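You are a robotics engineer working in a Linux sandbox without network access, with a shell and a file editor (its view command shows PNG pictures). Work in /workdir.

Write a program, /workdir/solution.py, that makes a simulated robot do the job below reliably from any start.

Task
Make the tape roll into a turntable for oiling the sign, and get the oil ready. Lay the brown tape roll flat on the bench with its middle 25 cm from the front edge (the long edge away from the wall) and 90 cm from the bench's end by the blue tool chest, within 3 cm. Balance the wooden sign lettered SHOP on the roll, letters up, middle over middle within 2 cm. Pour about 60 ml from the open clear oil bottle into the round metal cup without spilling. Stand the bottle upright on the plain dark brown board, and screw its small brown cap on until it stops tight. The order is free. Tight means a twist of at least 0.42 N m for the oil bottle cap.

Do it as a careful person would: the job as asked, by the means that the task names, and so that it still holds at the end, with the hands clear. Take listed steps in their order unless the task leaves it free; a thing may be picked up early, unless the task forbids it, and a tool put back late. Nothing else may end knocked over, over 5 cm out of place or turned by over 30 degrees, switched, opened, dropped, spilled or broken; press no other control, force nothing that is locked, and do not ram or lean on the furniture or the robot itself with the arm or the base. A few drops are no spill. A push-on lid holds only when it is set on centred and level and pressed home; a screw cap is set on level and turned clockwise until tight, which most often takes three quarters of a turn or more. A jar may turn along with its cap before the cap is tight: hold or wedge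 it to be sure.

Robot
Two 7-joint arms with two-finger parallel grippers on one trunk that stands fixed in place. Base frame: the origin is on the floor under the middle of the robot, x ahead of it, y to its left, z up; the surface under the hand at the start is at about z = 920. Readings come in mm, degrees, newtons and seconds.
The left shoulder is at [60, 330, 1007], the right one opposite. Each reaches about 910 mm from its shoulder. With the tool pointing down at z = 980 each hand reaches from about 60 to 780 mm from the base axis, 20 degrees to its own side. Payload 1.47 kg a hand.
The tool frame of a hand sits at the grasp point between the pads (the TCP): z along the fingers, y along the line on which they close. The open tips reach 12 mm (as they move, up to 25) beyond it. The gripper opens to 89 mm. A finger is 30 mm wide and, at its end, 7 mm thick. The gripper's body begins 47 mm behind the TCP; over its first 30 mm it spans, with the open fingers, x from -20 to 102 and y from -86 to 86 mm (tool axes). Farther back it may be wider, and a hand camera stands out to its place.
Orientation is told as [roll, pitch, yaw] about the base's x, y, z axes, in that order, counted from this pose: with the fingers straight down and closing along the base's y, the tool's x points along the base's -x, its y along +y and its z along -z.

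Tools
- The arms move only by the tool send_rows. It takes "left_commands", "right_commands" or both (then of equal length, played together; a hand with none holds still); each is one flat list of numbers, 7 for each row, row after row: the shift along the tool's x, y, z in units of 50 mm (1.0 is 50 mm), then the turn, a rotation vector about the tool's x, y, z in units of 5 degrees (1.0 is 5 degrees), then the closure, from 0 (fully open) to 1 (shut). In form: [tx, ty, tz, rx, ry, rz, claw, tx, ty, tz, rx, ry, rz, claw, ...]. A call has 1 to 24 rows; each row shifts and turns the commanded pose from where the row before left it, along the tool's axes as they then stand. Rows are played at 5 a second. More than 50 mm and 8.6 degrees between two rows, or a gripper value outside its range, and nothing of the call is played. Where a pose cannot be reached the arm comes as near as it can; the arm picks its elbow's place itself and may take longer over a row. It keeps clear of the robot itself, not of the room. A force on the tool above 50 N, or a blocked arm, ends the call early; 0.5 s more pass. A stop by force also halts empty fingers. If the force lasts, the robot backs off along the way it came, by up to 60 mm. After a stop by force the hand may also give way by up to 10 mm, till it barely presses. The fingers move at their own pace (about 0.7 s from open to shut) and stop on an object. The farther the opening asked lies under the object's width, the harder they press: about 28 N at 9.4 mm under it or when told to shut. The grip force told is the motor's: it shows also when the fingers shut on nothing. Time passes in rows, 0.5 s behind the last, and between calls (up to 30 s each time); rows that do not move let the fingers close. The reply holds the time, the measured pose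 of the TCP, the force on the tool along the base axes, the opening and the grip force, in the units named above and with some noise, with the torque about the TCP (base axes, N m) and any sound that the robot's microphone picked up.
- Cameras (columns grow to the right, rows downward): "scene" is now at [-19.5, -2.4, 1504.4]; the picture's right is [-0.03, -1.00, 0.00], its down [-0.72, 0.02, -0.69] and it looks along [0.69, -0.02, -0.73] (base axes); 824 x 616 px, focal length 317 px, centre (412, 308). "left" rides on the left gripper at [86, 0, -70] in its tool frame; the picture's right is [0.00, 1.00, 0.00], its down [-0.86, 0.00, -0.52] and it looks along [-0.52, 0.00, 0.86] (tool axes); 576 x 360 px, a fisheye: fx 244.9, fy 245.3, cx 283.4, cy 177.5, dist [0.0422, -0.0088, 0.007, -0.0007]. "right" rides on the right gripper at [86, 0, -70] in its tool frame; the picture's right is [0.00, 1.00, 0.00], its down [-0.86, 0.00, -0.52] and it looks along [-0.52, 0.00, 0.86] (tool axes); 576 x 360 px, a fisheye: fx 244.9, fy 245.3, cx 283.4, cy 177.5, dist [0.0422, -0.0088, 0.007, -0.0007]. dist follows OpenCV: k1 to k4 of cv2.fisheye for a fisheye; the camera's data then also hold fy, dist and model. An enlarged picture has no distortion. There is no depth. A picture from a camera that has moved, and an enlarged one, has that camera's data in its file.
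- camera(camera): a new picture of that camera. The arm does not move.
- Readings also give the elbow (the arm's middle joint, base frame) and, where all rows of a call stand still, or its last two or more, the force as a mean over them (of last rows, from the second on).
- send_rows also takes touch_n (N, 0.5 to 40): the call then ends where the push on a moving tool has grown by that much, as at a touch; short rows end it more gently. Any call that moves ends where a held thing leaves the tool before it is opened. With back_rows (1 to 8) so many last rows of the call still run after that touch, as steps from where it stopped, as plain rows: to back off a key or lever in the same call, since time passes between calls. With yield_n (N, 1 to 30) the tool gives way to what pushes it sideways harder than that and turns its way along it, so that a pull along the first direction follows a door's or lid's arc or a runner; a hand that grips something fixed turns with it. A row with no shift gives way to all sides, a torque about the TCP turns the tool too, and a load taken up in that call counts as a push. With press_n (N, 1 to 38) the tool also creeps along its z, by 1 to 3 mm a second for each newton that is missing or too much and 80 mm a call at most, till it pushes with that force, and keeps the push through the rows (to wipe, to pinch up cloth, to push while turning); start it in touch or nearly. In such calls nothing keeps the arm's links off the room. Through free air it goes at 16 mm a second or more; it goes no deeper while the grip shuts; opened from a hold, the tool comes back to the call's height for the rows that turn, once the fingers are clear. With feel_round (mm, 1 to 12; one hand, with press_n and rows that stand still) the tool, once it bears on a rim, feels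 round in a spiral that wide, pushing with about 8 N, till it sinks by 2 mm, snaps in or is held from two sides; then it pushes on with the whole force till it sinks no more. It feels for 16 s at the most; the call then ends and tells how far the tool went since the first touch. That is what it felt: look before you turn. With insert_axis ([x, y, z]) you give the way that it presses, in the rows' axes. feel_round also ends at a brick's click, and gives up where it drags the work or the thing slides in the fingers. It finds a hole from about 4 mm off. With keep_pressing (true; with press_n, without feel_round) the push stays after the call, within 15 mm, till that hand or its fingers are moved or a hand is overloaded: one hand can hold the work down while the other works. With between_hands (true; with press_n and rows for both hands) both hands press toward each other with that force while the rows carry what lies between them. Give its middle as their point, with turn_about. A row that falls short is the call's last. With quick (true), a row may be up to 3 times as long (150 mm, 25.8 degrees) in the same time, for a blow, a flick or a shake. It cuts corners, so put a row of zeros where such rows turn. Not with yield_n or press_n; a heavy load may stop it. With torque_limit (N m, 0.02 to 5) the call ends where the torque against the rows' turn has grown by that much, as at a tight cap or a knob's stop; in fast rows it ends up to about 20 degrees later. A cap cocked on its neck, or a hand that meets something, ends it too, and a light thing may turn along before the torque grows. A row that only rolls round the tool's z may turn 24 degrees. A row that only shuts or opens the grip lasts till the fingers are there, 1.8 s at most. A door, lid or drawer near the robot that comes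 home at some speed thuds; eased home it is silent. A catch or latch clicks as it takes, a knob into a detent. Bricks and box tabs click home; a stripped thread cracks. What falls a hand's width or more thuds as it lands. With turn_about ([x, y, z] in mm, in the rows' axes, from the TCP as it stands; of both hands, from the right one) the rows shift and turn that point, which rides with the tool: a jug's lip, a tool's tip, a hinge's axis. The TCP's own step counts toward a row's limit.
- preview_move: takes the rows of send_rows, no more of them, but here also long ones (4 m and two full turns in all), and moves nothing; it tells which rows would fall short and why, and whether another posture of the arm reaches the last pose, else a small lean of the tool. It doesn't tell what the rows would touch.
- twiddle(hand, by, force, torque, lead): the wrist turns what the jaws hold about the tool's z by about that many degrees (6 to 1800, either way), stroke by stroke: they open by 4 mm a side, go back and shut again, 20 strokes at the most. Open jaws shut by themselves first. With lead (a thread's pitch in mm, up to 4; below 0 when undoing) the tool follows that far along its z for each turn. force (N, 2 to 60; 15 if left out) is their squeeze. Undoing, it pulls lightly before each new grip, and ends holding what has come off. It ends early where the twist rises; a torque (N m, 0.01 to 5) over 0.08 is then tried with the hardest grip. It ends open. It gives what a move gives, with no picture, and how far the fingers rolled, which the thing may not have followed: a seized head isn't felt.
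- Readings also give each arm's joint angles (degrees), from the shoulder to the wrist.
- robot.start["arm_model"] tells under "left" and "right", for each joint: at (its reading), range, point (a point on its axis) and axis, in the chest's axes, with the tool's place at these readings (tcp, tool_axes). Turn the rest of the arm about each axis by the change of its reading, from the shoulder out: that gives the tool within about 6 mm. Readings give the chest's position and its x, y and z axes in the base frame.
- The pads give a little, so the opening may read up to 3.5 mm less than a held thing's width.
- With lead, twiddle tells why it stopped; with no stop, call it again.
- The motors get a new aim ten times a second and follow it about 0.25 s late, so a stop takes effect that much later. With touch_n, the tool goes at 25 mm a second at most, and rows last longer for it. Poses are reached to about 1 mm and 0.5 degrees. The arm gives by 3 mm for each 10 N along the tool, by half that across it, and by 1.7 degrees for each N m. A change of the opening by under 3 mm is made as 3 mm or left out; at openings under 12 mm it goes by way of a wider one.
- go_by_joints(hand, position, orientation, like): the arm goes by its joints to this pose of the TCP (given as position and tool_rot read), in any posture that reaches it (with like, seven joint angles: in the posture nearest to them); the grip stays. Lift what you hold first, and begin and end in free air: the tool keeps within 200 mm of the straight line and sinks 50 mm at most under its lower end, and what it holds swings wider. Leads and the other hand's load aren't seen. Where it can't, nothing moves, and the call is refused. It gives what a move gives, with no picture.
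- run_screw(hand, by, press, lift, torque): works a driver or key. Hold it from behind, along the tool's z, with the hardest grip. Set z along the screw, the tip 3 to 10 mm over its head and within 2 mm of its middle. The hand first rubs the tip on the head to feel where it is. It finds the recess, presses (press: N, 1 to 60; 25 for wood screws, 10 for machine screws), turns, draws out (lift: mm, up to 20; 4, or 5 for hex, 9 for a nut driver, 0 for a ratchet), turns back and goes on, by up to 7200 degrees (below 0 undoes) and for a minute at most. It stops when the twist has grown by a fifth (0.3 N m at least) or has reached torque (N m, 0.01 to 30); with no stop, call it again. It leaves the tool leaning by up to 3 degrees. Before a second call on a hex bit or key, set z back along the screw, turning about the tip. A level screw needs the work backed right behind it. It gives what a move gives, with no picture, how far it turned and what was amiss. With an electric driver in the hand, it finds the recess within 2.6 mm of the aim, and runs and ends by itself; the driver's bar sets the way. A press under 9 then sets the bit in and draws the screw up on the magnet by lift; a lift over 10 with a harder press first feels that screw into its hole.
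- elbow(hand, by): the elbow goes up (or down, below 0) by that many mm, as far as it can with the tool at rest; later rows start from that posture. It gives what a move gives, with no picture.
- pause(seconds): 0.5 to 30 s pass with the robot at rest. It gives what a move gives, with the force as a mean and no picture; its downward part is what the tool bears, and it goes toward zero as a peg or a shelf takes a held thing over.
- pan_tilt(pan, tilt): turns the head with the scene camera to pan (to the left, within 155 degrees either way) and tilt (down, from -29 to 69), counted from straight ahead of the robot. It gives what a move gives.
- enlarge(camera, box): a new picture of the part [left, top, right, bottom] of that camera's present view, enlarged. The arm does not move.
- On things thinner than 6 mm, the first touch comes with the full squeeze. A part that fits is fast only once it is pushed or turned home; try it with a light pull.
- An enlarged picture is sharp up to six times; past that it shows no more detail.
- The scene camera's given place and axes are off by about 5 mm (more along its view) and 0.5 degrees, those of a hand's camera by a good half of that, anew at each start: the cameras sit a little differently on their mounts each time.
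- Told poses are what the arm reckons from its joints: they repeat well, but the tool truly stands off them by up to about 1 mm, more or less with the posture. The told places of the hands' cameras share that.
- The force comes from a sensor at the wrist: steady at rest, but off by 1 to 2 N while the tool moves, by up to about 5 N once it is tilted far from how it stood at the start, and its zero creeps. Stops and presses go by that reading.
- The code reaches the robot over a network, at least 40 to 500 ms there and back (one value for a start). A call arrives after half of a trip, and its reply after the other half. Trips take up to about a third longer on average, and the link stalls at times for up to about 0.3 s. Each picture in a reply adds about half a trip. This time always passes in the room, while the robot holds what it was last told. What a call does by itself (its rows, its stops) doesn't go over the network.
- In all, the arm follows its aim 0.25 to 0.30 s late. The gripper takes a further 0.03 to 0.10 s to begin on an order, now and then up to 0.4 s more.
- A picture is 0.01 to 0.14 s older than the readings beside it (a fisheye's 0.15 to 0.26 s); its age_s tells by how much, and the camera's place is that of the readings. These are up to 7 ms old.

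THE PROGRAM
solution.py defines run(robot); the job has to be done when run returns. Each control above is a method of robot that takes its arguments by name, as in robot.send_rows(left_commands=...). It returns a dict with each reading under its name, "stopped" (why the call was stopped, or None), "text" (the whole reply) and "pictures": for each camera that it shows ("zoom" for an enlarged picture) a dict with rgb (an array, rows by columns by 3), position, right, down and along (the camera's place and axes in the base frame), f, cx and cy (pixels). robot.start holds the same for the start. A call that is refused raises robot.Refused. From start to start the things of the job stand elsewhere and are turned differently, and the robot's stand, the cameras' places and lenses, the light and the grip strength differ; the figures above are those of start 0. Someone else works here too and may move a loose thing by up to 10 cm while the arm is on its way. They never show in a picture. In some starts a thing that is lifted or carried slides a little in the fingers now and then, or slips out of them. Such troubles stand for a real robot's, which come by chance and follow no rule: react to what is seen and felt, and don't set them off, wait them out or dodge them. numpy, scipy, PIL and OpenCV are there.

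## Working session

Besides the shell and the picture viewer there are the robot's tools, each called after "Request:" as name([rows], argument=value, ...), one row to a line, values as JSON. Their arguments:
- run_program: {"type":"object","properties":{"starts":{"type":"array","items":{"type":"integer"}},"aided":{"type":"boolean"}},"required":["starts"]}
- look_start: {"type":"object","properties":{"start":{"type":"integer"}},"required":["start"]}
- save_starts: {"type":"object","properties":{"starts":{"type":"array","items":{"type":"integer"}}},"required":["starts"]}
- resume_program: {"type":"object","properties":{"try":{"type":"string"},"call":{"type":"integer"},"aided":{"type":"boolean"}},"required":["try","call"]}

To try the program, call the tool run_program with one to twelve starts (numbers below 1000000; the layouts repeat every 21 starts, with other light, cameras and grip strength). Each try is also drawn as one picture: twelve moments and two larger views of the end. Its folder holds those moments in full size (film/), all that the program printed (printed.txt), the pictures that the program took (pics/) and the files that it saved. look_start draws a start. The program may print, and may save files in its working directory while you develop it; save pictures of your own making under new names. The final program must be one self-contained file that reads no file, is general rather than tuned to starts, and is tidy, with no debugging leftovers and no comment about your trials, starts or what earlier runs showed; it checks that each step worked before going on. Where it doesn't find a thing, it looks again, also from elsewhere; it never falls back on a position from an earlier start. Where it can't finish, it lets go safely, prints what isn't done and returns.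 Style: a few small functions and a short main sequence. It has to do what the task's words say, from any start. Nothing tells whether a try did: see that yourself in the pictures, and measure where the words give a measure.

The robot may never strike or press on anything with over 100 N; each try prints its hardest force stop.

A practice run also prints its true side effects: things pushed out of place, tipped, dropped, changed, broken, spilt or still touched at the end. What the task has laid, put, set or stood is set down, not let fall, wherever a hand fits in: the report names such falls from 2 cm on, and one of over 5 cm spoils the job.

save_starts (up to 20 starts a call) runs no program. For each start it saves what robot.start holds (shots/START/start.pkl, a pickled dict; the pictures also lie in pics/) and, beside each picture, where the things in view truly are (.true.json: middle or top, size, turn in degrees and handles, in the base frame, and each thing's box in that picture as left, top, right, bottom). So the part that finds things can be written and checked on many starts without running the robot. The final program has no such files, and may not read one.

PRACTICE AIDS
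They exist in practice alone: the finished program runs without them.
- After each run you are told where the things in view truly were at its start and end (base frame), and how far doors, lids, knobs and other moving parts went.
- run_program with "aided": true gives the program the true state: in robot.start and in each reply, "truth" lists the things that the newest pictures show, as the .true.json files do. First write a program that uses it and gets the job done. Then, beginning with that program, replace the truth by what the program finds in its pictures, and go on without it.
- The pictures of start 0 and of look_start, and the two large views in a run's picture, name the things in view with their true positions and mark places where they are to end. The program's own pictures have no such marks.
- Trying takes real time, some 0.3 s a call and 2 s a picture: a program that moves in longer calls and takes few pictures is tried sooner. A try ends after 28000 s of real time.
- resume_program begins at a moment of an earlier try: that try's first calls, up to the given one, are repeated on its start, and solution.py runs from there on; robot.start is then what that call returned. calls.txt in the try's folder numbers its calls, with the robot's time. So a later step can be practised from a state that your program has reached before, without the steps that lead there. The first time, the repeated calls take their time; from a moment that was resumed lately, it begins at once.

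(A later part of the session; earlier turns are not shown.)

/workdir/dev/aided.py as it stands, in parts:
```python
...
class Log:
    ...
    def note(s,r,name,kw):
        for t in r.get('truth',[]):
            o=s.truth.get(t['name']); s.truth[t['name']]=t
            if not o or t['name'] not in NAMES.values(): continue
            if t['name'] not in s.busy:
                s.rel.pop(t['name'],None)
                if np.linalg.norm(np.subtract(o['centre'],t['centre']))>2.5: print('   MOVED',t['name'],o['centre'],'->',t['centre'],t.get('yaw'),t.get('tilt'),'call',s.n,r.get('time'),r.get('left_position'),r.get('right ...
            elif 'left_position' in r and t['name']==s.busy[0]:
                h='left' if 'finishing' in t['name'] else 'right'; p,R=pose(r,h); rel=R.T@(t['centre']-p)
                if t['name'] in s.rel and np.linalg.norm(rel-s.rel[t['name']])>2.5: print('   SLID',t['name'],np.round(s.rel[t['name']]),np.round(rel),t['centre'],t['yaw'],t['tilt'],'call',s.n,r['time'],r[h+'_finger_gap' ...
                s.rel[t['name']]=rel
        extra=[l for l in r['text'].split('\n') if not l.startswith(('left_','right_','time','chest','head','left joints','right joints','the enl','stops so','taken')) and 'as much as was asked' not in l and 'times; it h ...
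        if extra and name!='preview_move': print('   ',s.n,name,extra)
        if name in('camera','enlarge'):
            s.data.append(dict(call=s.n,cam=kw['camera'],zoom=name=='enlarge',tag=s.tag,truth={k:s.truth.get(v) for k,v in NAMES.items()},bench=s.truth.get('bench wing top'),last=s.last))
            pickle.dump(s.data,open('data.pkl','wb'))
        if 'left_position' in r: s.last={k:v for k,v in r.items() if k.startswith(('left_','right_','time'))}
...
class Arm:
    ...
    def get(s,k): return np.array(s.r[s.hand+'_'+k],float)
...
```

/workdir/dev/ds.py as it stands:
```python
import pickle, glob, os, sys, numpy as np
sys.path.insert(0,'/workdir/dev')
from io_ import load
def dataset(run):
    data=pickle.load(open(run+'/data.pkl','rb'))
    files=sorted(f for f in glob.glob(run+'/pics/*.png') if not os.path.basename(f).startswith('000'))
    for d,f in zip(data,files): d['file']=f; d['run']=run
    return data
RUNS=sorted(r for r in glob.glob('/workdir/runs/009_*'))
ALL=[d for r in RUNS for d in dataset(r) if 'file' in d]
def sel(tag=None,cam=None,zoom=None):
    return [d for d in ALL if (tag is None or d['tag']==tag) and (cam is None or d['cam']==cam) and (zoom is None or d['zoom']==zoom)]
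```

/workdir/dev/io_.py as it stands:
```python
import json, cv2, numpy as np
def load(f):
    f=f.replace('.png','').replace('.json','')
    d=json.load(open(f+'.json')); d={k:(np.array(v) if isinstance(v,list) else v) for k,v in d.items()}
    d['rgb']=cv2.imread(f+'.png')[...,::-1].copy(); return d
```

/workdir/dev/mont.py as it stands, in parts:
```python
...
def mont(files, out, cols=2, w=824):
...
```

View /tmp/m.png

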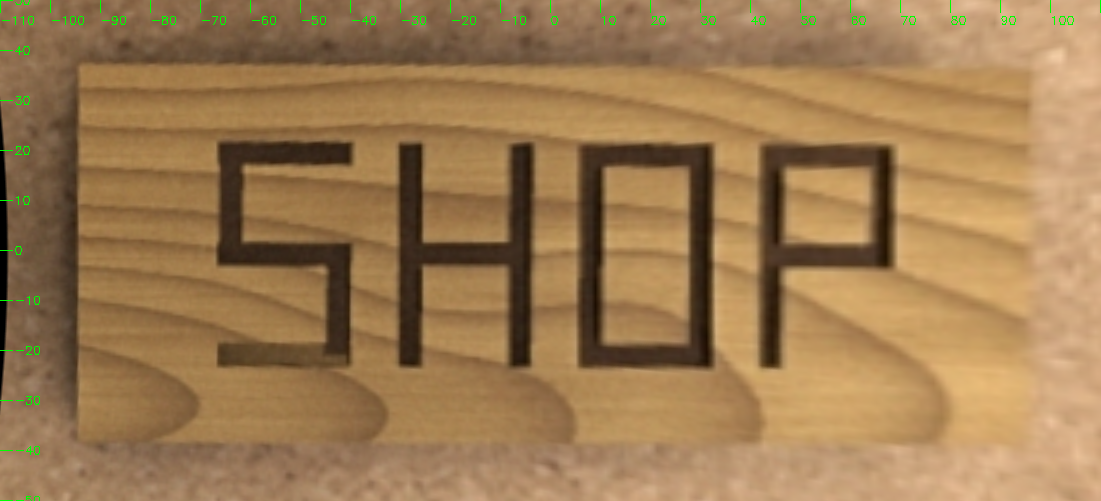

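```bash
cd /workdir; cat > dev/vis.py <<'E'
import cv2
import numpy as np
from collections import namedtuple
BENCH = 920.0
UP = np.array([0.0, 0.0, 1.0])
def unit(az): return np.array([np.cos(np.radians(az)), np.sin(np.radians(az)), 0.0])
def project(pic, points):
    d = points - pic['position']
    x, y, z = d @ pic['right'], d @ pic['down'], d @ pic['along']
    if pic.get('model') == 'fisheye':
        r = np.hypot(x, y) + 1e-9
        t = np.arctan2(r, z)
        scale = t * np.polyval([*pic['dist'][::-1], 1], t * t) / r
    else:
        scale = 1 / np.maximum(z, 1e-3)
    return np.stack([pic['cx'] + pic['f'] * x * scale, pic['cy'] + pic.get('fy', pic['f']) * y * scale], -1)
TONES = np.array([[1/3, 1/3, 1/3], [1, -1, 0], [0, 1, -1]], np.float32)
def sample(pic, points, res=0):
    pixel = np.linalg.norm(points.mean((0, 1)) - pic['position']) / pic['f']
    rgb = cv2.GaussianBlur(pic['rgb'].astype(np.float32), (0, 0), max(0.3, 0.4 * res / pixel))
    uv = project(pic, points).clip(-9, 9999).astype(np.float32)
    return np.log(cv2.remap(rgb, uv, None, cv2.INTER_LINEAR, borderValue=(np.nan,) * 3) + 4) @ TONES.T
def grid(centre, half, res):
    x, y = (np.arange(-(h // res), h // res + 1) * res for h in np.broadcast_to(half, 2))
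    return np.stack(np.broadcast_arrays(centre[0] + x[:, None], centre[1] + y, centre[2]), -1)
WORK = np.array([540., -40., BENCH]), (310, 560)
def top_view(pics, points, res):
    view = np.full(points.shape, np.nan, np.float32)
    for pic in pics:
        bench = np.nanmedian(sample(pic, grid(WORK[0], (220, 540), 4)), (0, 1))
        view = np.where(np.isnan(view), sample(pic, points, res) - bench, view)
    return view
def edges(view, res, weak):
    view = cv2.GaussianBlur(view, (0, 0), max(0.7, 0.6 / res))
    gx, gy = np.gradient(view * np.float32([1, 2, 2]), res, axis=(0, 1))
    g = (gx + 1j * gy)
    return np.nan_to_num((g * g).sum(-1) / ((abs(g) ** 2).sum(-1) + weak ** 2))
def letters(u, v):
    bars = [(-54,20,11,0),(-54,0,11,0),(-54,-20,11,0),(-65,10,0,10),(-43,-10,0,10),(-29,0,0,20),(-7,0,0,20),(-18,0,11,0),
            (7,0,0,20),(29,0,0,20),(18,20,11,0),(18,-20,11,0),(43,0,0,20),(65,10,0,10),(54,20,11,0),(54,0,11,0)]
    return np.any([box(u - a, v - b, w + 2.2, h + 2.2) for a, b, w, h in bars], 0)
def box(u, v, w, h): return (abs(u) < w) & (abs(v) < h)
def ring(u, v, r0, r1): return (np.hypot(u, v) >= r0) & (np.hypot(u, v) < r1)
Look = namedtuple('Look', 'height radius turns faces')
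LOOKS = {
 'cap': Look(16, 17, 0, [(lambda u, v: ring(u, v, 0, 17), (-.6, 0, -.11), (.35, .1, .12))]),
 'tape': Look(35, 36, 0, [(lambda u, v: ring(u, v, 23, 35), (-.45, -.06, .07), (.3, .08, .09)), (lambda u, v: ring(u, v, 0, 23), (-1.3, -.07, .03), (.6, .15, .2))]),
 'cup': Look(60, 52, 0, [(lambda u, v: ring(u, v, 0, 51.5), (-.7, -.22, 0), (1.2, .14, .8))]),
 'bottle': Look(153, 17, 0, [(lambda u, v: ring(u, v, 13.2, 17), (-.7, 0, -.08), (.4, .15, .2))]),
 'board': Look(18, 90, 180, [(lambda u, v: box(u, v, 75, 50), (-.7, .07, -.07), (.3, .08, .1))]),
 'sign': Look(18, 102, 360, [(lambda u, v: box(u, v, 95, 37.5) & ~letters(u, v), (-.15, .05, .2), (.35, .1, .13)), (letters, (-.8, .08, .05), (.55, .2, .3))]),
}
def correlate(image, kernel):
    return cv2.filter2D(image.astype(np.float32), -1, kernel.astype(np.float32), borderType=cv2.BORDER_CONSTANT)
def match(name, pics, centre, half, res, yaws, floor=BENCH, parts=False):
    look = LOOKS[name]
    points = grid([*centre[:2], floor + look.height], np.add(half, look.radius + 4), res)
    view = top_view(pics, points, res)
    seen = edges(view, res, .05)
    alike = [np.nan_to_num(np.exp(-.5 * (((view - tone) / spread) ** 2).sum(-1))) for _, tone, spread in look.faces]
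    n = int((look.radius + 4) // res)
    fine = grid([0, 0, 0], n * res + res / 3 + 1e-6, res / 3)
    best = (-9,)
    for yaw in yaws:
        u, v = fine @ unit(yaw), fine @ unit(yaw + 90)
        masks = [cv2.resize(shape(u, v).astype(np.float32), (2 * n + 1,) * 2, interpolation=cv2.INTER_AREA) for shape, _, _ in look.faces]
        drawn = edges(sum(m[..., None] * np.float32([k + 1, 0, 0]) for k, m in enumerate(masks)), res, .3)
        drawn /= abs(drawn).sum()
        outline = correlate(seen.real, drawn.real) + correlate(seen.imag, drawn.imag)
        colour = np.mean([correlate(a, m / m.sum()) for a, m in zip(alike, masks)], 0)
        score = (outline * np.sqrt(colour.clip(0)))[n:-n, n:-n]
        if score.max() > best[0]:
            best = score.max(), yaw, score, outline[n:-n, n:-n], colour[n:-n, n:-n]
    top, yaw, score, o, c = best
    P = points[n:-n, n:-n]
    ij = np.unravel_index(score.argmax(), score.shape)
    w = (score - .9 * top).clip(0) * (np.linalg.norm(P - P[ij], axis=-1) < 4 + res)
    p = (P * w[..., None]).sum((0, 1)) / w.sum()
    if parts: return p, yaw, top, P, score, o, c
    return p, yaw, top
E
cat > dev/tv.py <<'E'
import sys,time; sys.path.insert(0,'/workdir/dev')
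from ds import *; from vis import *
np.set_printoptions(precision=2,suppress=True,linewidth=200)
for n in sys.argv[1:]:
    print(n)
    for r in RUNS:
        D=[d for d in dataset(r) if d['tag'].startswith('survey')]; pics=[load(d['file']) for d in D]; t=D[0]['truth'][n]
        t0=time.time(); L=LOOKS[n]; res={'cap':1.5,'bottle':1.2}.get(n,2)
        p,yaw,top,P,S,o,c=match(n,pics,WORK[0],WORK[1],res,np.arange(0,L.turns or 1,4)-90,parts=True)
        far=np.linalg.norm(P[...,:2]-t['centre'][:2],axis=-1)>22
        i=np.unravel_index((S*~far).argmax(),S.shape); j=np.unravel_index((S*far).argmax(),S.shape)
        print(r[-7:],'err',p[:2]-t['centre'][:2],'yaw',yaw,t['yaw'],'true',np.array([S[i],o[i],c[i]]),'false',np.array([S[j],o[j],c[j]]),P[j][:2].round(),'%.1fs'%(time.time()-t0))
E
python dev/tv.py cap tape cup bottle board sign 2>&1
```

```text
/workdir/dev/vis.py:37: RuntimeWarning: invalid value encountered in divide
  return np.nan_to_num((g * g).sum(-1) / ((abs(g) ** 2).sum(-1) + weak ** 2))
cap
_start0 err [3.22 0.14] yaw -90 -90.0 true [0.59 0.67 0.78] false [0.24 0.28 0.77] [ 596. -504.] 0.2s
_start1 err [-5.19  3.19] yaw -90 -90.0 true [0.61 0.69 0.77] false [0.34 0.65 0.27] [ 542. -146.] 0.2s
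start11 err [ 4.3  -0.56] yaw -90 -90.0 true [0.54 0.65 0.7 ] false [0.32 0.71 0.2 ] [504. 245.] 0.2s
start12 err [7.04 2.49] yaw -90 -90.0 true [0.6  0.68 0.78] false [0.28 0.58 0.24] [488.  71.] 0.2s
start16 err [-2.21  2.08] yaw -90 -90.0 true [0.57 0.64 0.79] false [0.29 0.6  0.23] [ 372. -124.] 0.2s
_start2 err [18.5 13.5] yaw -90 -90.0 true [0.25 0.52 0.23] false [0.28 0.62 0.21] [418.   4.] 0.2s
_start5 err [-2.4   0.92] yaw -90 -90.0 true [0.58 0.67 0.75] false [0.3  0.6  0.25] [412. 208.] 0.2s
_start9 err [-2.35 -5.5 ] yaw -90 -90.0 true [0.59 0.68 0.76] false [0.29 0.55 0.29] [729. 324.] 0.2s
tape
_start0 err [4.36 0.36] yaw -90 95.0 true [0.5  0.58 0.75] false [0.16 0.35 0.2 ] [482. 326.] 0.1s
_start1 err [-5.53  4.5 ] yaw -90 2.0 true [0.51 0.6  0.74] false [0.19 0.27 0.52] [ 362. -216.] 0.1s
start11 err [5.73 0.07] yaw -90 173.0 true [0.51 0.6  0.74] false [0.17 0.42 0.16] [398. 360.] 0.1s
start12 err [8.25 0.22] yaw -90 -176.0 true [0.47 0.56 0.72] false [0.16 0.34 0.21] [542.   6.] 0.1s
start16 err [-1.72  1.24] yaw -90 -93.0 true [0.48 0.56 0.74] false [0.17 0.24 0.52] [ 348. -116.] 0.1s
_start2 err [-8.35 -2.19] yaw -90 96.0 true [0.49 0.58 0.71] false [0.17 0.44 0.16] [384. 214.] 0.1s
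_start5 err [-1.43 -0.18] yaw -90 -6.0 true [0.47 0.57 0.67] false [0.15 0.37 0.16] [442. 230.] 0.1s
_start9 err [-2.46 -5.71] yaw -90 -179.0 true [0.49 0.57 0.75] false [0.16 0.43 0.14] [408. 326.] 0.1s
cup
_start0 err [ 3.13 -0.04] yaw -90 3.0 true [0.73 0.83 0.77] false [0.16 0.21 0.58] [718. 284.] 0.1s
_start1 err [-2.26  1.7 ] yaw -90 22.0 true [0.74 0.84 0.79] false [0.25 0.33 0.6 ] [ 766. -582.] 0.1s
start11 err [ 4.64 -1.06] yaw -90 -120.0 true [0.74 0.85 0.76] false [0.26 0.33 0.61] [ 782. -584.] 0.1s
start12 err [12.13  3.43] yaw -90 173.0 true [0.76 0.85 0.8 ] false [0.16 0.26 0.36] [ 392. -222.] 0.1s
start16 err [-0.58  3.03] yaw -90 94.0 true [0.74 0.85 0.76] false [0.28 0.3  0.83] [ 830. -584.] 0.1s
_start2 err [ -6.05 -10.46] yaw -90 -173.0 true [0.68 0.77 0.77] false [0.26 0.34 0.61] [ 764. -584.] 0.1s
_start5 err [-2.33  1.28] yaw -90 3.0 true [0.72 0.82 0.78] false [0.2  0.4  0.25] [ 850. -530.] 0.1s
_start9 err [ 0.83 -3.25] yaw -90 -8.0 true [0.74 0.85 0.76] false [0.17 0.25 0.48] [380. 292.] 0.1s
bottle
_start0 err [2.11 1.32] yaw -90 15.0 true [0.53 0.67 0.64] false [0.38 0.49 0.6 ] [332. -44.] 0.3s
_start1 err [-6.76  4.13] yaw -90 153.0 true [0.61 0.73 0.7 ] false [0.39 0.52 0.55] [290.  -4.] 0.3s
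start11 err [ 2.8 -2.4] yaw -90 46.0 true [0.6  0.78 0.59] false [0.37 0.52 0.5 ] [298.  -6.] 0.2s
start12 err [6.26 4.58] yaw -90 115.0 true [0.48 0.62 0.6 ] false [0.4  0.55 0.53] [300. -41.] 0.2s
start16 err [-1.4   1.58] yaw -90 -167.0 true [0.51 0.67 0.57] false [0.39 0.53 0.54] [256.  -4.] 0.3s
_start2 err [-5.78 -6.49] yaw -90 89.0 true [0.49 0.65 0.58] false [0.3  0.42 0.5 ] [ 394. -210.] 0.3s
_start5 err [-4.16  0.97] yaw -90 102.0 true [0.45 0.57 0.62] false [0.38 0.55 0.47] [256. -42.] 0.3s
_start9 err [-1.9  -5.68] yaw -90 145.0 true [0.44 0.55 0.64] false [0.38 0.51 0.55] [330. -47.] 0.2s
board
_start0 err [3.73 1.54] yaw 2 4.0 true [0.46 0.48 0.91] false [0.39 0.52 0.55] [ 652. -534.] 1.5s
_start1 err [-7.59  2.04] yaw -66 -68.0 true [0.49 0.51 0.93] false [0.39 0.41 0.91] [576.  78.] 1.5s
start11 err [ 3.  -0.3] yaw -86 -88.0 true [0.41 0.44 0.88] false [0.24 0.26 0.86] [652. 130.] 1.5s
start12 err [ -69.73 -486.  ] yaw -2 88.0 true [0.12 0.14 0.67] false [0.39 0.57 0.47] [ 608. -540.] 1.5s
start16 err [-0.01  1.98] yaw 10 -171.0 true [0.44 0.46 0.92] false [0.3  0.32 0.88] [574. 162.] 1.5s
_start2 err [-10.69  -7.74] yaw 86 87.0 true [0.51 0.53 0.91] false [0.43 0.46 0.9 ] [528.  62.] 1.5s
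_start5 err [-1.93  0.94] yaw -6 -8.0 true [0.41 0.45 0.86] false [0.31 0.34 0.84] [586. -18.] 1.5s
_start9 err [-19.97 -10.9 ] yaw 14 13.0 true [0.43 0.45 0.9 ] false [0.43 0.45 0.9 ] [700.  60.] 1.5s
sign
_start0 err [7. 0.] yaw -90 -90.0 true [0.5  0.55 0.85] false [0.17 0.21 0.7 ] [ 758. -308.] 4.7s
_start1 err [-8.  4.] yaw -90 -90.0 true [0.53 0.56 0.88] false [0.22 0.26 0.72] [ 574. -300.] 4.6s
start11 err [5.45 0.42] yaw -90 -90.0 true [0.51 0.57 0.81] false [0.21 0.26 0.67] [ 714. -106.] 4.8s
start12 err [14.   -2.45] yaw -90 -90.0 true [0.46 0.5  0.85] false [0.17 0.2  0.72] [ 708. -302.] 4.5s
start16 err [0.22 1.  ] yaw -90 -90.0 true [0.49 0.55 0.8 ] false [0.19 0.23 0.66] [ 636. -106.] 4.7s
_start2 err [-10.  -1.] yaw -90 -90.0 true [0.53 0.57 0.86] false [0.23 0.27 0.71] [ 606. -368.] 4.7s
_start5 err [ 0.   -0.76] yaw -90 -90.0 true [0.6  0.65 0.85] false [0.24 0.29 0.69] [ 442. -304.] 4.8s
_start9 err [-0.63 -8.  ] yaw -90 -90.0 true [0.51 0.55 0.86] false [0.18 0.21 0.73] [ 712. -162.] 4.7s
```

```bash
cd /workdir; python - <<'E'
s=open('dev/vis.py').read()
s=s[:s.index('def edges')]+'''
def edges(view, res):
    """Edge strength and direction; the angle is doubled, so light-to-dark equals dark-to-light."""
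    view = cv2.GaussianBlur(view * np.float32([1, 2, 2]), (0, 0), max(0.7, 0.6 / res))
    gx, gy = np.nan_to_num(np.gradient(view, res, axis=(0, 1)))
    g = gx + 1j * gy
    return (g * g).sum(-1) / ((abs(g) ** 2).sum(-1) + 0.05 ** 2)
def box(u, v, w, h): return (abs(u) < w) & (abs(v) < h)
def disc(u, v, r): return u * u + v * v < r * r
def letters(u, v):
    bars = [(-54,20,11,0),(-54,0,11,0),(-54,-20,11,0),(-65,10,0,10),(-43,-10,0,10),(-29,0,0,20),(-7,0,0,20),(-18,0,11,0),
            (7,0,0,20),(29,0,0,20),(18,20,11,0),(18,-20,11,0),(43,0,0,20),(65,10,0,10),(54,20,11,0),(54,0,11,0)]
    return np.any([box(u - a, v - b, w + 2.2, h + 2.2) for a, b, w, h in bars], 0)
Look = namedtuple('Look', 'height radius turns solid side faces')
LOOKS = {
 'cap': Look(16, 17, 1, lambda u, v, h: disc(u, v, 17), (-1, .05, -.05), [(lambda u, v: disc(u, v, 17), (-.55, 0, -.11))]),
 'tape': Look(35, 36, 1, lambda u, v, h: disc(u, v, 36), (-.7, -.03, .07), [(lambda u, v: disc(u, v, 35), (-.45, -.06, .07)), (lambda u, v: disc(u, v, 23), (-1.25, -.07, .03))]),
 'cup': Look(60, 52, 1, lambda u, v, h: disc(u, v, 42 + h / 6.3), (-.1, 0, -.03), [(lambda u, v: disc(u, v, 51.5), (-.7, -.22, -.15))]),
 'bottle': Look(153, 17, 1, lambda u, v, h: disc(u, v, np.interp(h, (96, 149), (31, 14))), (-.3, -.06, -.12), [(lambda u, v: disc(u, v, 17) & ~disc(u, v, 13.2), (-.7, 0, -.08))]),
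 'board': Look(18, 90, 180, lambda u, v, h: box(u, v, 75, 50), (-.75, .07, -.07), [(lambda u, v: box(u, v, 75, 50), (-.7, .07, -.07))]),
 'sign': Look(18, 102, 360, lambda u, v, h: box(u, v, 95, 37.5), (-.3, .08, .18), [(lambda u, v: box(u, v, 95, 37.5), (-.15, .05, .2)), (letters, (-.8, .08, .05))]),
}
SPREAD = np.float32([.4, .1, .16])
def correlate(image, kernel):
    return cv2.matchTemplate(image.astype(np.float32), kernel.astype(np.float32), cv2.TM_CCORR)
def draw(look, yaw, reach, res, eye):
    """Masks of the thing's side and top faces, as they fall on the plane of its top from the eye."""
    n = 2 * int(reach // res) + 1
    fine = grid((0, 0, 0), (n / 2 + 0.01) * res, res / 2)
    axes = np.stack([unit(yaw), unit(yaw + 90)])
    labels = np.zeros(fine.shape[:2], int)
    if eye is not None:
        for h in np.arange(0, look.height, 3):
            labels[look.solid(*np.moveaxis((fine + (fine - eye) * (look.height - h) / eye[2]) @ axes.T, -1, 0), h)] = 1
    for k, (shape, _) in enumerate(look.faces):
        labels[shape(*np.moveaxis(fine @ axes.T, -1, 0))] = k + 2
    tones = [look.side] + [tone for _, tone in look.faces]
    return [(cv2.resize(np.float32(labels == k + 1), (n, n), interpolation=cv2.INTER_AREA), np.float32(tone)) for k, tone in enumerate(tones) if (labels == k + 1).any()]
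def match(look, pics, centre, half, res, yaws, whole):
    top = np.array(centre) + look.height * UP
    eye = pics[0]['position'] - top if whole else None
    reach = (look.radius + 5 + (np.hypot(*eye[:2]) / (eye[2] + look.height) * look.height + look.height / 10 if whole else 0)) // res * res
    points = grid(top, half, res)
    view = top_view(pics, grid(top, np.floor_divide(half, res) * res + reach + 1e-3, res), res)
    seen, alike, scores = edges(view, res), {}, []
    for yaw in yaws:
        faces = draw(look, yaw, reach + 1e-3, res, eye)
        drawn = edges(sum(mask[..., None] * tone for mask, tone in faces), res)
        outline = (correlate(seen.real, drawn.real) + correlate(seen.imag, drawn.imag)) / abs(drawn).sum()
        colour = np.mean([correlate(np.nan_to_num(1 / (1 + (((view - tone) / SPREAD) ** 2).sum(-1) / 2)), mask / mask.sum()) for mask, tone in faces], 0)
        scores.append(outline * colour.clip(0))
    return points - look.height * UP, np.max(scores, 0), np.array(yaws)[np.argmax(scores, 0)]
Found = namedtuple('Found', 'place yaw score')
def candidates(name, pics, centre, half, count=5):
    look = LOOKS[name]
    coarse, fine = np.clip(look.radius / 25, 1.25, 2.5), np.clip(look.radius / 60, .5, 1.25)
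    points, score, yaws = match(look, pics, centre, half, coarse, np.arange(-90, look.turns - 90, 6), False)
    found = []
    for _ in range(count):
        peak = np.unravel_index(score.argmax(), score.shape)
        score[np.linalg.norm(points - points[peak], axis=-1) < 20] = -1
        near = np.arange(-4.5, 5, 1.5) if look.turns > 1 else np.zeros(1)
        places, fit, turns = match(look, pics, points[peak], look.radius / 5 + 3, fine, yaws[peak] + near, True)
        best = np.unravel_index(fit.argmax(), fit.shape)
        weight = (fit - fit[best] + 0.02).clip(0) * (np.linalg.norm(places - places[best], axis=-1) < 4)
        found.append(Found(np.average(places.reshape(-1, 3), 0, weight.ravel()), turns[best], fit[best]))
    return sorted(found, key=lambda f: -f.score)
'''
open('dev/vis.py','w').write(s)
E
cat > dev/tv.py <<'E'
import sys,time; sys.path.insert(0,'/workdir/dev')
from ds import *; from vis import *
np.set_printoptions(precision=2,suppress=True,linewidth=200)
for n in sys.argv[1:]:
    print(n)
    for r in RUNS:
        D=[d for d in dataset(r) if d['tag'].startswith('survey')]; pics=[load(d['file']) for d in D]; t=D[0]['truth'][n]
        t0=time.time(); F=candidates(n,pics,WORK[0],WORK[1],8 if n=='bottle' else 4)
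        f=F[0]; o=[g for g in F if np.linalg.norm(g.place-f.place)>25][:1]
        print(r[-7:],'err',f.place[:2]-t['centre'][:2],'yaw',f.yaw,t['yaw'],'score %.2f'%f.score,[('%.2f'%g.score,g.place[:2].round()) for g in o],'%.1fs'%(time.time()-t0))
E
python dev/tv.py cap tape cup bottle board sign 2>&1
```

```text
cap
_start0 err [4.04 0.11] yaw -90.0 -90.0 score 0.53 [('0.12', array([ 380., -198.]))] 0.4s
_start1 err [-4.38  3.09] yaw -90.0 -90.0 score 0.49 [('0.21', array([ 542., -146.]))] 0.4s
start11 err [ 5.16 -0.52] yaw -90.0 -90.0 score 0.50 [('0.19', array([504., 245.]))] 0.4s
start12 err [7.54 2.37] yaw -90.0 -90.0 score 0.55 [('0.18', array([493.,  72.]))] 0.3s
start16 err [-1.83  1.92] yaw -90.0 -90.0 score 0.52 [('0.15', array([700.,  60.]))] 0.4s
_start2 err [24.22 13.86] yaw -90.0 -90.0 score 0.21 [('0.12', array([299.,   2.]))] 0.3s
_start5 err [-1.89  0.66] yaw -90.0 -90.0 score 0.47 [('0.17', array([418., 211.]))] 0.4s
_start9 err [-1.79 -5.35] yaw -90.0 -90.0 score 0.53 [('0.14', array([730., 325.]))] 0.4s
tape
_start0 err [4.36 0.37] yaw -90.0 95.0 score 0.43 [('0.11', array([483., 323.]))] 0.6s
_start1 err [-5.36  4.44] yaw -90.0 2.0 score 0.49 [('0.13', array([464., 413.]))] 0.6s
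start11 err [5.87 0.15] yaw -90.0 173.0 score 0.46 [('0.12', array([393., 361.]))] 0.6s
start12 err [7.97 0.51] yaw -90.0 -176.0 score 0.44 [('0.13', array([540.,  10.]))] 0.6s
start16 err [-1.77  1.51] yaw -90.0 -93.0 score 0.44 [('0.12', array([320.,  83.]))] 0.5s
_start2 err [-7.84 -2.53] yaw -90.0 96.0 score 0.45 [('0.15', array([380., 217.]))] 0.5s
_start5 err [-1.03 -0.39] yaw -90.0 -6.0 score 0.37 [('0.11', array([439., 229.]))] 0.6s
_start9 err [-2.8  -5.72] yaw -90.0 -179.0 score 0.48 [('0.15', array([403., 327.]))] 0.6s
cup
_start0 err [ 2.77 -0.84] yaw -90.0 3.0 score 0.49 [('0.14', array([719., 286.]))] 0.8s
_start1 err [-2.62  1.2 ] yaw -90.0 22.0 score 0.49 [('0.15', array([ 766., -581.]))] 0.9s
start11 err [ 4.25 -1.77] yaw -90.0 -120.0 score 0.51 [('0.15', array([ 781., -586.]))] 0.8s
start12 err [11.8   3.19] yaw -90.0 173.0 score 0.52 [('0.14', array([678., 290.]))] 0.8s
start16 err [-1.02  2.47] yaw -90.0 94.0 score 0.53 [('0.17', array([295.,  61.]))] 0.9s
_start2 err [ -6.15 -11.02] yaw -90.0 -173.0 score 0.50 [('0.15', array([ 764., -583.]))] 0.7s
_start5 err [-2.99  0.89] yaw -90.0 3.0 score 0.46 [('0.10', array([412., 201.]))] 0.8s
_start9 err [ 0.37 -3.94] yaw -90.0 -8.0 score 0.50 [('0.13', array([714., 283.]))] 0.9s
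bottle
_start0 err [2.1 0.7] yaw -90.0 15.0 score 0.32 [('0.12', array([689., 448.]))] 25.3s
_start1 err [-6.26  3.84] yaw -90.0 153.0 score 0.34 [('0.12', array([290.,  -4.]))] 20.4s
start11 err [ 3.02 -2.29] yaw -90.0 46.0 score 0.34 [('0.11', array([298.,  -6.]))] 21.0s
start12 err [6.81 4.19] yaw -90.0 115.0 score 0.34 [('0.12', array([299., -42.]))] 23.7s
start16 err [-1.16  1.79] yaw -90.0 -167.0 score 0.31 [('0.12', array([255.,  -5.]))] 21.7s
_start2 err [-5.39 -6.45] yaw -90.0 89.0 score 0.31 [('0.08', array([633., 473.]))] 23.5s
_start5 err [-3.45  1.01] yaw -90.0 102.0 score 0.27 [('0.11', array([255., -43.]))] 19.3s
_start9 err [-1.7  -5.59] yaw -90.0 145.0 score 0.31 [('0.10', array([329., -48.]))] 26.2s
board
_start0 err [4.27 1.  ] yaw 3.0 4.0 score 0.56 [('0.27', array([ 669., -550.]))] 1.1s
_start1 err [-6.5   2.28] yaw -67.5 -68.0 score 0.65 [('0.25', array([ 605., -494.]))] 1.1s
start11 err [3.5  0.25] yaw -87.0 -88.0 score 0.59 [('0.25', array([ 620., -498.]))] 1.1s
start12 err [12.29  1.5 ] yaw 88.5 88.0 score 0.37 [('0.25', array([ 625., -556.]))] 1.1s
start16 err [0.5  2.25] yaw 9.0 -171.0 score 0.57 [('0.25', array([ 560., -500.]))] 1.1s
_start2 err [-10.03  -7.36] yaw -93.0 87.0 score 0.52 [('0.15', array([ 752., -498.]))] 1.1s
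_start5 err [-1.5  1. ] yaw -7.5 -8.0 score 0.58 [('0.24', array([ 564., -552.]))] 1.1s
_start9 err [-1.   -7.05] yaw 12.0 13.0 score 0.58 [('0.26', array([ 659., -560.]))] 1.1s
sign
_start0 err [ 7.18 -0.3 ] yaw -90.0 -90.0 score 0.45 [('0.23', array([ 758., -380.]))] 2.3s
_start1 err [-7.25  4.  ] yaw -90.0 -90.0 score 0.51 [('0.27', array([ 588., -335.]))] 2.3s
start11 err [5.25 0.75] yaw -90.0 -90.0 score 0.53 [('0.27', array([ 713., -177.]))] 2.3s
start12 err [14.   -2.25] yaw -90.0 -90.0 score 0.45 [('0.24', array([ 700., -338.]))] 2.2s
start16 err [0.5 1. ] yaw -90.0 -90.0 score 0.49 [('0.27', array([ 637., -106.]))] 1.8s
_start2 err [-10.   -0.5] yaw -90.0 -90.0 score 0.51 [('0.24', array([ 620., -403.]))] 1.8s
_start5 err [ 0.5 -1.1] yaw -90.0 -90.0 score 0.49 [('0.26', array([ 442., -377.]))] 1.8s
_start9 err [-0.61 -8.5 ] yaw -90.0 -90.0 score 0.49 [('0.24', array([ 733., -198.]))] 1.8s
```

```bash
cd /workdir; python - <<'E'
s=open('dev/vis.py').read()
s=s.replace("""        bench = np.nanmedian(sample(pic, grid(WORK[0], (220, 540), 4)), (0, 1))
""","""        tones = np.log(pic['rgb'][::4, ::4] + np.float32(4)) @ TONES.T
        bench = np.median(tones[(tones[..., 1] > 0.1) & (tones[..., 2] > 0.17)], 0)
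""")
s=s.replace("np.arange(0, look.height, 3)","np.linspace(0, look.height, 16)")
s=s.replace("np.clip(look.radius / 60, .5, 1.25)","np.clip(look.radius / 50, .8, 1.25)")
open('dev/vis.py','w').write(s)
E
cat > dev/tv2.py <<'E'
import sys,time; sys.path.insert(0,'/workdir/dev')
from ds import *; from vis import *
np.set_printoptions(precision=1,suppress=True,linewidth=200)
for n,tag,zm in (('cap','cap near',0),('cap','cap high',0),('tape','tape near',0),('tape','tape high',0),('tape','tape put',0),('sign','sign near',0),('sign','sign high',0),('bottle','bottle front scene',1),('bottle','level1',1),('bottle','neck',0),('cup','ready scene',1),('cup','at cup scene',1),('board','board under',1)):
    print(n,tag,end=': '); t0=time.time()
    for d in sel(tag,None,bool(zm)):
        if 'start0' in d['run']: continue
        t=d['truth'][n]; c=np.array([*t['centre'][:2],920])
        F=candidates(n,[load(d['file'])],c+[10,-8,0],110,3)
        f=F[0]; o=[g for g in F if np.linalg.norm(g.place-f.place)>25][:1]
        print(f.place[:2]-t['centre'][:2],'%.2f/%.2f'%(f.score,o[0].score if o else 0),end=' ')
    print('%.1fs'%((time.time()-t0)/7))
E
python dev/tv2.py 2>&1
```

```text
cap cap near: [ 0.4 -2.2] 0.53/0.09 [-0.7  1.2] 0.60/0.08 [-0.4  1.3] 0.49/0.09 [ 1.2 -1.2] 0.54/0.10 [ 0.  -0.5] 0.49/0.11 [0.7 2.9] 0.47/0.08 [-2.5 -0.2] 0.52/0.09 0.1s
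cap cap high: [0.2 1. ] 0.55/0.05 [-1.4  2.7] 0.58/0.06 [0.8 1.2] 0.57/0.06 [-0.  -2.5] 0.54/0.15 [ 0.5 -0.8] 0.50/0.19 [1.4 4. ] 0.57/0.06 [-3.3  0.8] 0.53/0.05 0.1s
tape tape near: [ 0.6 -1.8] 0.37/0.00 [1.3 1.6] 0.37/0.00 [-1.5  0.2] 0.44/0.00 [-0.6 -1.6] 0.43/0.00 [ 0.6 -2. ] 0.51/0.00 [ 3.  -1.6] 0.54/0.00 [-1.7  0.2] 0.46/0.00 0.2s
tape tape high: [0.3 1.4] 0.47/0.00 [-0.   4.3] 0.50/0.00 [-0.4  0.9] 0.46/0.00 [-2.1 -1.3] 0.51/0.00 [ 0.5 -1.9] 0.50/0.08 [ 4.5 -1.9] 0.51/0.10 [-3.4  0.5] 0.49/0.00 0.1s
tape tape put: [1.7 0.6] 0.46/0.00 [0.4 0.7] 0.44/0.00 [1.3 0.9] 0.48/0.00 [-2.   0.8] 0.49/0.00 [ 1.6 -2.4] 0.52/0.06 [ 2.8 -1.7] 0.56/0.00 [-0.8  1.4] 0.53/0.00 0.2s
sign sign near: [-0.8 -1.8] 0.44/0.26 [ 0.9 -0.8] 0.33/0.22 [-1.2 -0.7] 0.55/0.29 [-1.2 -2.5] 0.48/0.28 [-0.5 -1.2] 0.58/0.29 [1.2 2. ] 0.57/0.29 [-0.7 -1.1] 0.44/0.27 1.7s
sign sign high: [0.  0.8] 0.46/0.28 [2.5 4.4] 0.46/0.27 [-0.3 -0.4] 0.46/0.25 [-1.2 -1.8] 0.51/0.28 [-0.5 -0.9] 0.47/0.25 [1.2 3.2] 0.48/0.27 [-2.5  0.8] 0.47/0.26 1.5s
bottle bottle front scene: [-6.7  4. ] 0.37/0.09 [ 2.7 -2.6] 0.37/0.09 [6.5 4.1] 0.37/0.13 [-1.5  1.8] 0.37/0.07 [-5.8 -6.6] 0.33/0.08 [-3.9  0.4] 0.31/0.10 [-2.  -5.8] 0.34/0.10 0.9s
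bottle level1: [-8.3  3.8] 0.35/0.09 [ 1.2 -0.2] 0.32/0.05 [7.7 3.9] 0.41/0.11 [-1.9  1.9] 0.35/0.05 [-11.8  -4.2] 0.30/0.08 [-4.2  1.4] 0.34/0.06 [-2.5 -4.1] 0.38/0.08 1.1s
bottle neck: [-1.2  0.3] 0.32/0.10 [1.5 1.4] 0.29/0.16 [-1.6 -0.7] 0.26/0.12 [ 0.1 -1. ] 0.32/0.19 [-0.2  0.9] 0.32/0.12 [-2.4  3.8] 0.24/0.13 [-27.6  16.4] 0.14/0.14 0.3s
cup ready scene: [-2.6  1. ] 0.53/0.14 [ 4.1 -1.9] 0.53/0.14 [11.6  3.1] 0.50/0.14 [-1.2  2.7] 0.47/0.20 [ -6.3 -11.2] 0.49/0.15 [-2.9  0.8] 0.53/0.14 [ 0.3 -4.1] 0.54/0.15 0.3s
cup at cup scene: [-2.4  1.1] 0.39/0.14 [ 4.5 -1.5] 0.39/0.04 [10.4  3. ] 0.37/0.07 [-1.6  2.2] 0.39/0.12 [ -5.5 -10.9] 0.37/0.12 [-2.9  0.7] 0.39/0.08 [ 0.2 -4.3] 0.39/0.08 0.3s
board board under: [-6.6  2. ] 0.61/0.20 [2.8 0.5] 0.27/0.21 [12.1  1.3] 0.37/0.14 [0. 2.] 0.47/0.21 [-10.5  -7.5] 0.48/0.21 [-2.2  0.8] 0.46/0.20 [-1.3 -7.4] 0.53/0.00 1.2s
```

```bash
cd /workdir; cat > dev/tc.py <<'E'
import sys,time; sys.path.insert(0,'/workdir/dev')
from ds import *; from vis import *; from mont import mont
ims=[]
for tag in ('cup0','ready scene','cup1'):
  for d in sel(tag):
    if 'start0' in d['run']: continue
    pic=load(d['file']); c=candidates('cup',[pic],np.array([*d['truth']['cup']['centre'][:2],920]),30,1)[0].place
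    a=np.degrees(np.arctan2(*(c-pic['position'])[1::-1]))+np.linspace(80,-80,220)
    h=np.arange(66,0,-.2)[:,None]; r=41+h/6.3
    P=np.stack(np.broadcast_arrays(c[0]+r*np.cos(np.radians(a)),c[1]+r*np.sin(np.radians(a)),920+h),-1)
    im=cv2.remap(pic['rgb'],project(pic,P).astype(np.float32),None,cv2.INTER_LINEAR)[...,::-1]
    im=(255*(im/255.)**.6).astype(np.uint8).copy()
    for k in range(0,61,10): cv2.line(im,(0,(66-k)*5),(10,(66-k)*5),(0,255,0),1)
    ims.append(im)
mont(ims,'/tmp/m.png',7,220)
E
python dev/tc.py
```

```text
(no output)
```

View /tmp/m.png

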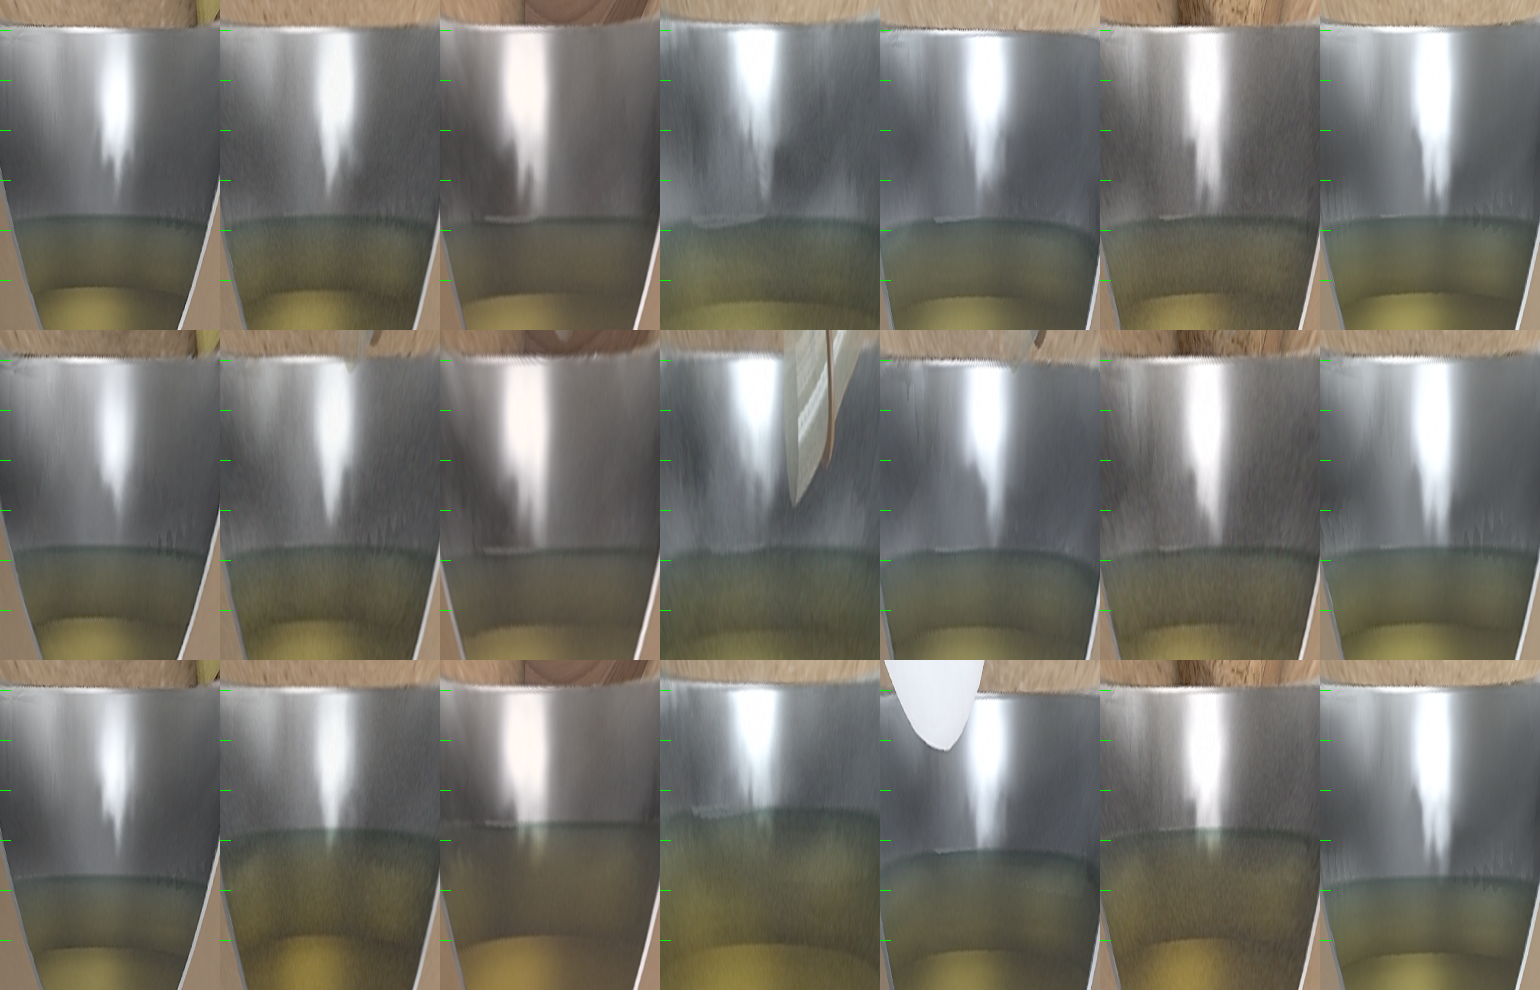

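```bash
cd /workdir; cat > dev/tc2.py <<'E'
import sys,time; sys.path.insert(0,'/workdir/dev')
from ds import *; from vis import *; from mont import mont
np.set_printoptions(precision=1,suppress=True,linewidth=200)
def wall(pic,c,h,r,span,n=120):
    a=np.radians(np.degrees(np.arctan2(*(c-pic['position'])[1::-1]))+np.linspace(span,-span,n))
    P=np.stack(np.broadcast_arrays(c[0]+r[:,None]*np.cos(a),c[1]+r[:,None]*np.sin(a),920+h[:,None]),-1)
    return sample(pic,P),P
from scipy.ndimage import gaussian_filter1d as g1
ims=[]
for r_ in RUNS[1:]:
  D=dataset(r_); out=[]
  for tag in ('cup0','cup1'):
    d=[x for x in D if x['tag']==tag][0]
    pic=load(d['file']); c=candidates('cup',[pic],np.array([*d['truth']['cup']['centre'][:2],920]),30,1)[0].place
    best=[]
    for r in np.arange(40,52,.5):
        h=np.arange(12,48,.1); W,_=wall(pic,c,h,h*0+r,62)
        G=g1(W[...,0],4,axis=0,order=1)*10
        s=np.mean(np.clip(G,-.05,.15),1); best.append((s.max(),r,h[s.argmax()]))
    b=max(best); out.append(b)
  lev=[]
  for tag in ('level0','level1'):
    d=[x for x in D if x['tag']==tag][0]
    pic=load(d['file']); c=candidates('bottle',[pic],np.array([*d['truth']['bottle']['centre'][:2],920]),30,1)[0].place
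    h=np.arange(100,20,-.25); W,P=wall(pic,c,h,h*0+29.5,70,110)
    im=cv2.remap(pic['rgb'],project(pic,P).astype(np.float32),None,cv2.INTER_LINEAR)[...,::-1].copy()
    im=np.clip((im.astype(float)-im.mean())*3+128,0,255).astype(np.uint8)
    G=-g1(W[...,0],3,axis=0,order=1)*4; s=np.median(G[:,20:-20],1); l=h[s.argmax()]; lev.append(l)
    cv2.line(im,(0,int((100-l)*4)),(15,int((100-l)*4)),(0,255,0),1); ims.append(im)
  (s0,r0,h0),(s1,r1,h1)=out
  print(r_[-7:],np.array([r0,h0,r1,h1]),'cup ml %.0f'%(np.pi*((r0+r1)/2)**2*(h1-h0)/1000),lev,'bottle ml %.0f'%(np.pi*29.5**2*(lev[0]-lev[1])/1000))
mont(ims,'/tmp/m.png',14,110)
E
python dev/tc2.py
```

```text
_start1 [42.5 25.3 42.5 25.2] cup ml -1 [np.float64(77.0), np.float64(76.5)] bottle ml 1
start11 [43.  24.9 44.5 33.8] cup ml 54 [np.float64(61.75), np.float64(41.0)] bottle ml 57
start12 [44.5 22.3 46.5 33.1] cup ml 70 [np.float64(79.25), np.float64(47.5)] bottle ml 87
start16 [44.  23.1 45.5 38.4] cup ml 96 [np.float64(57.0), np.float64(26.25)] bottle ml 84
_start2 [43.  24.  44.  29.7] cup ml 34 [np.float64(66.0), np.float64(52.5)] bottle ml 37
_start5 [44.  23.2 44.  34.7] cup ml 70 [np.float64(62.5), np.float64(42.25)] bottle ml 55
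_start9 [43.5 24.  43.  24.7] cup ml 4 [np.float64(74.75), np.float64(79.25)] bottle ml -12
```

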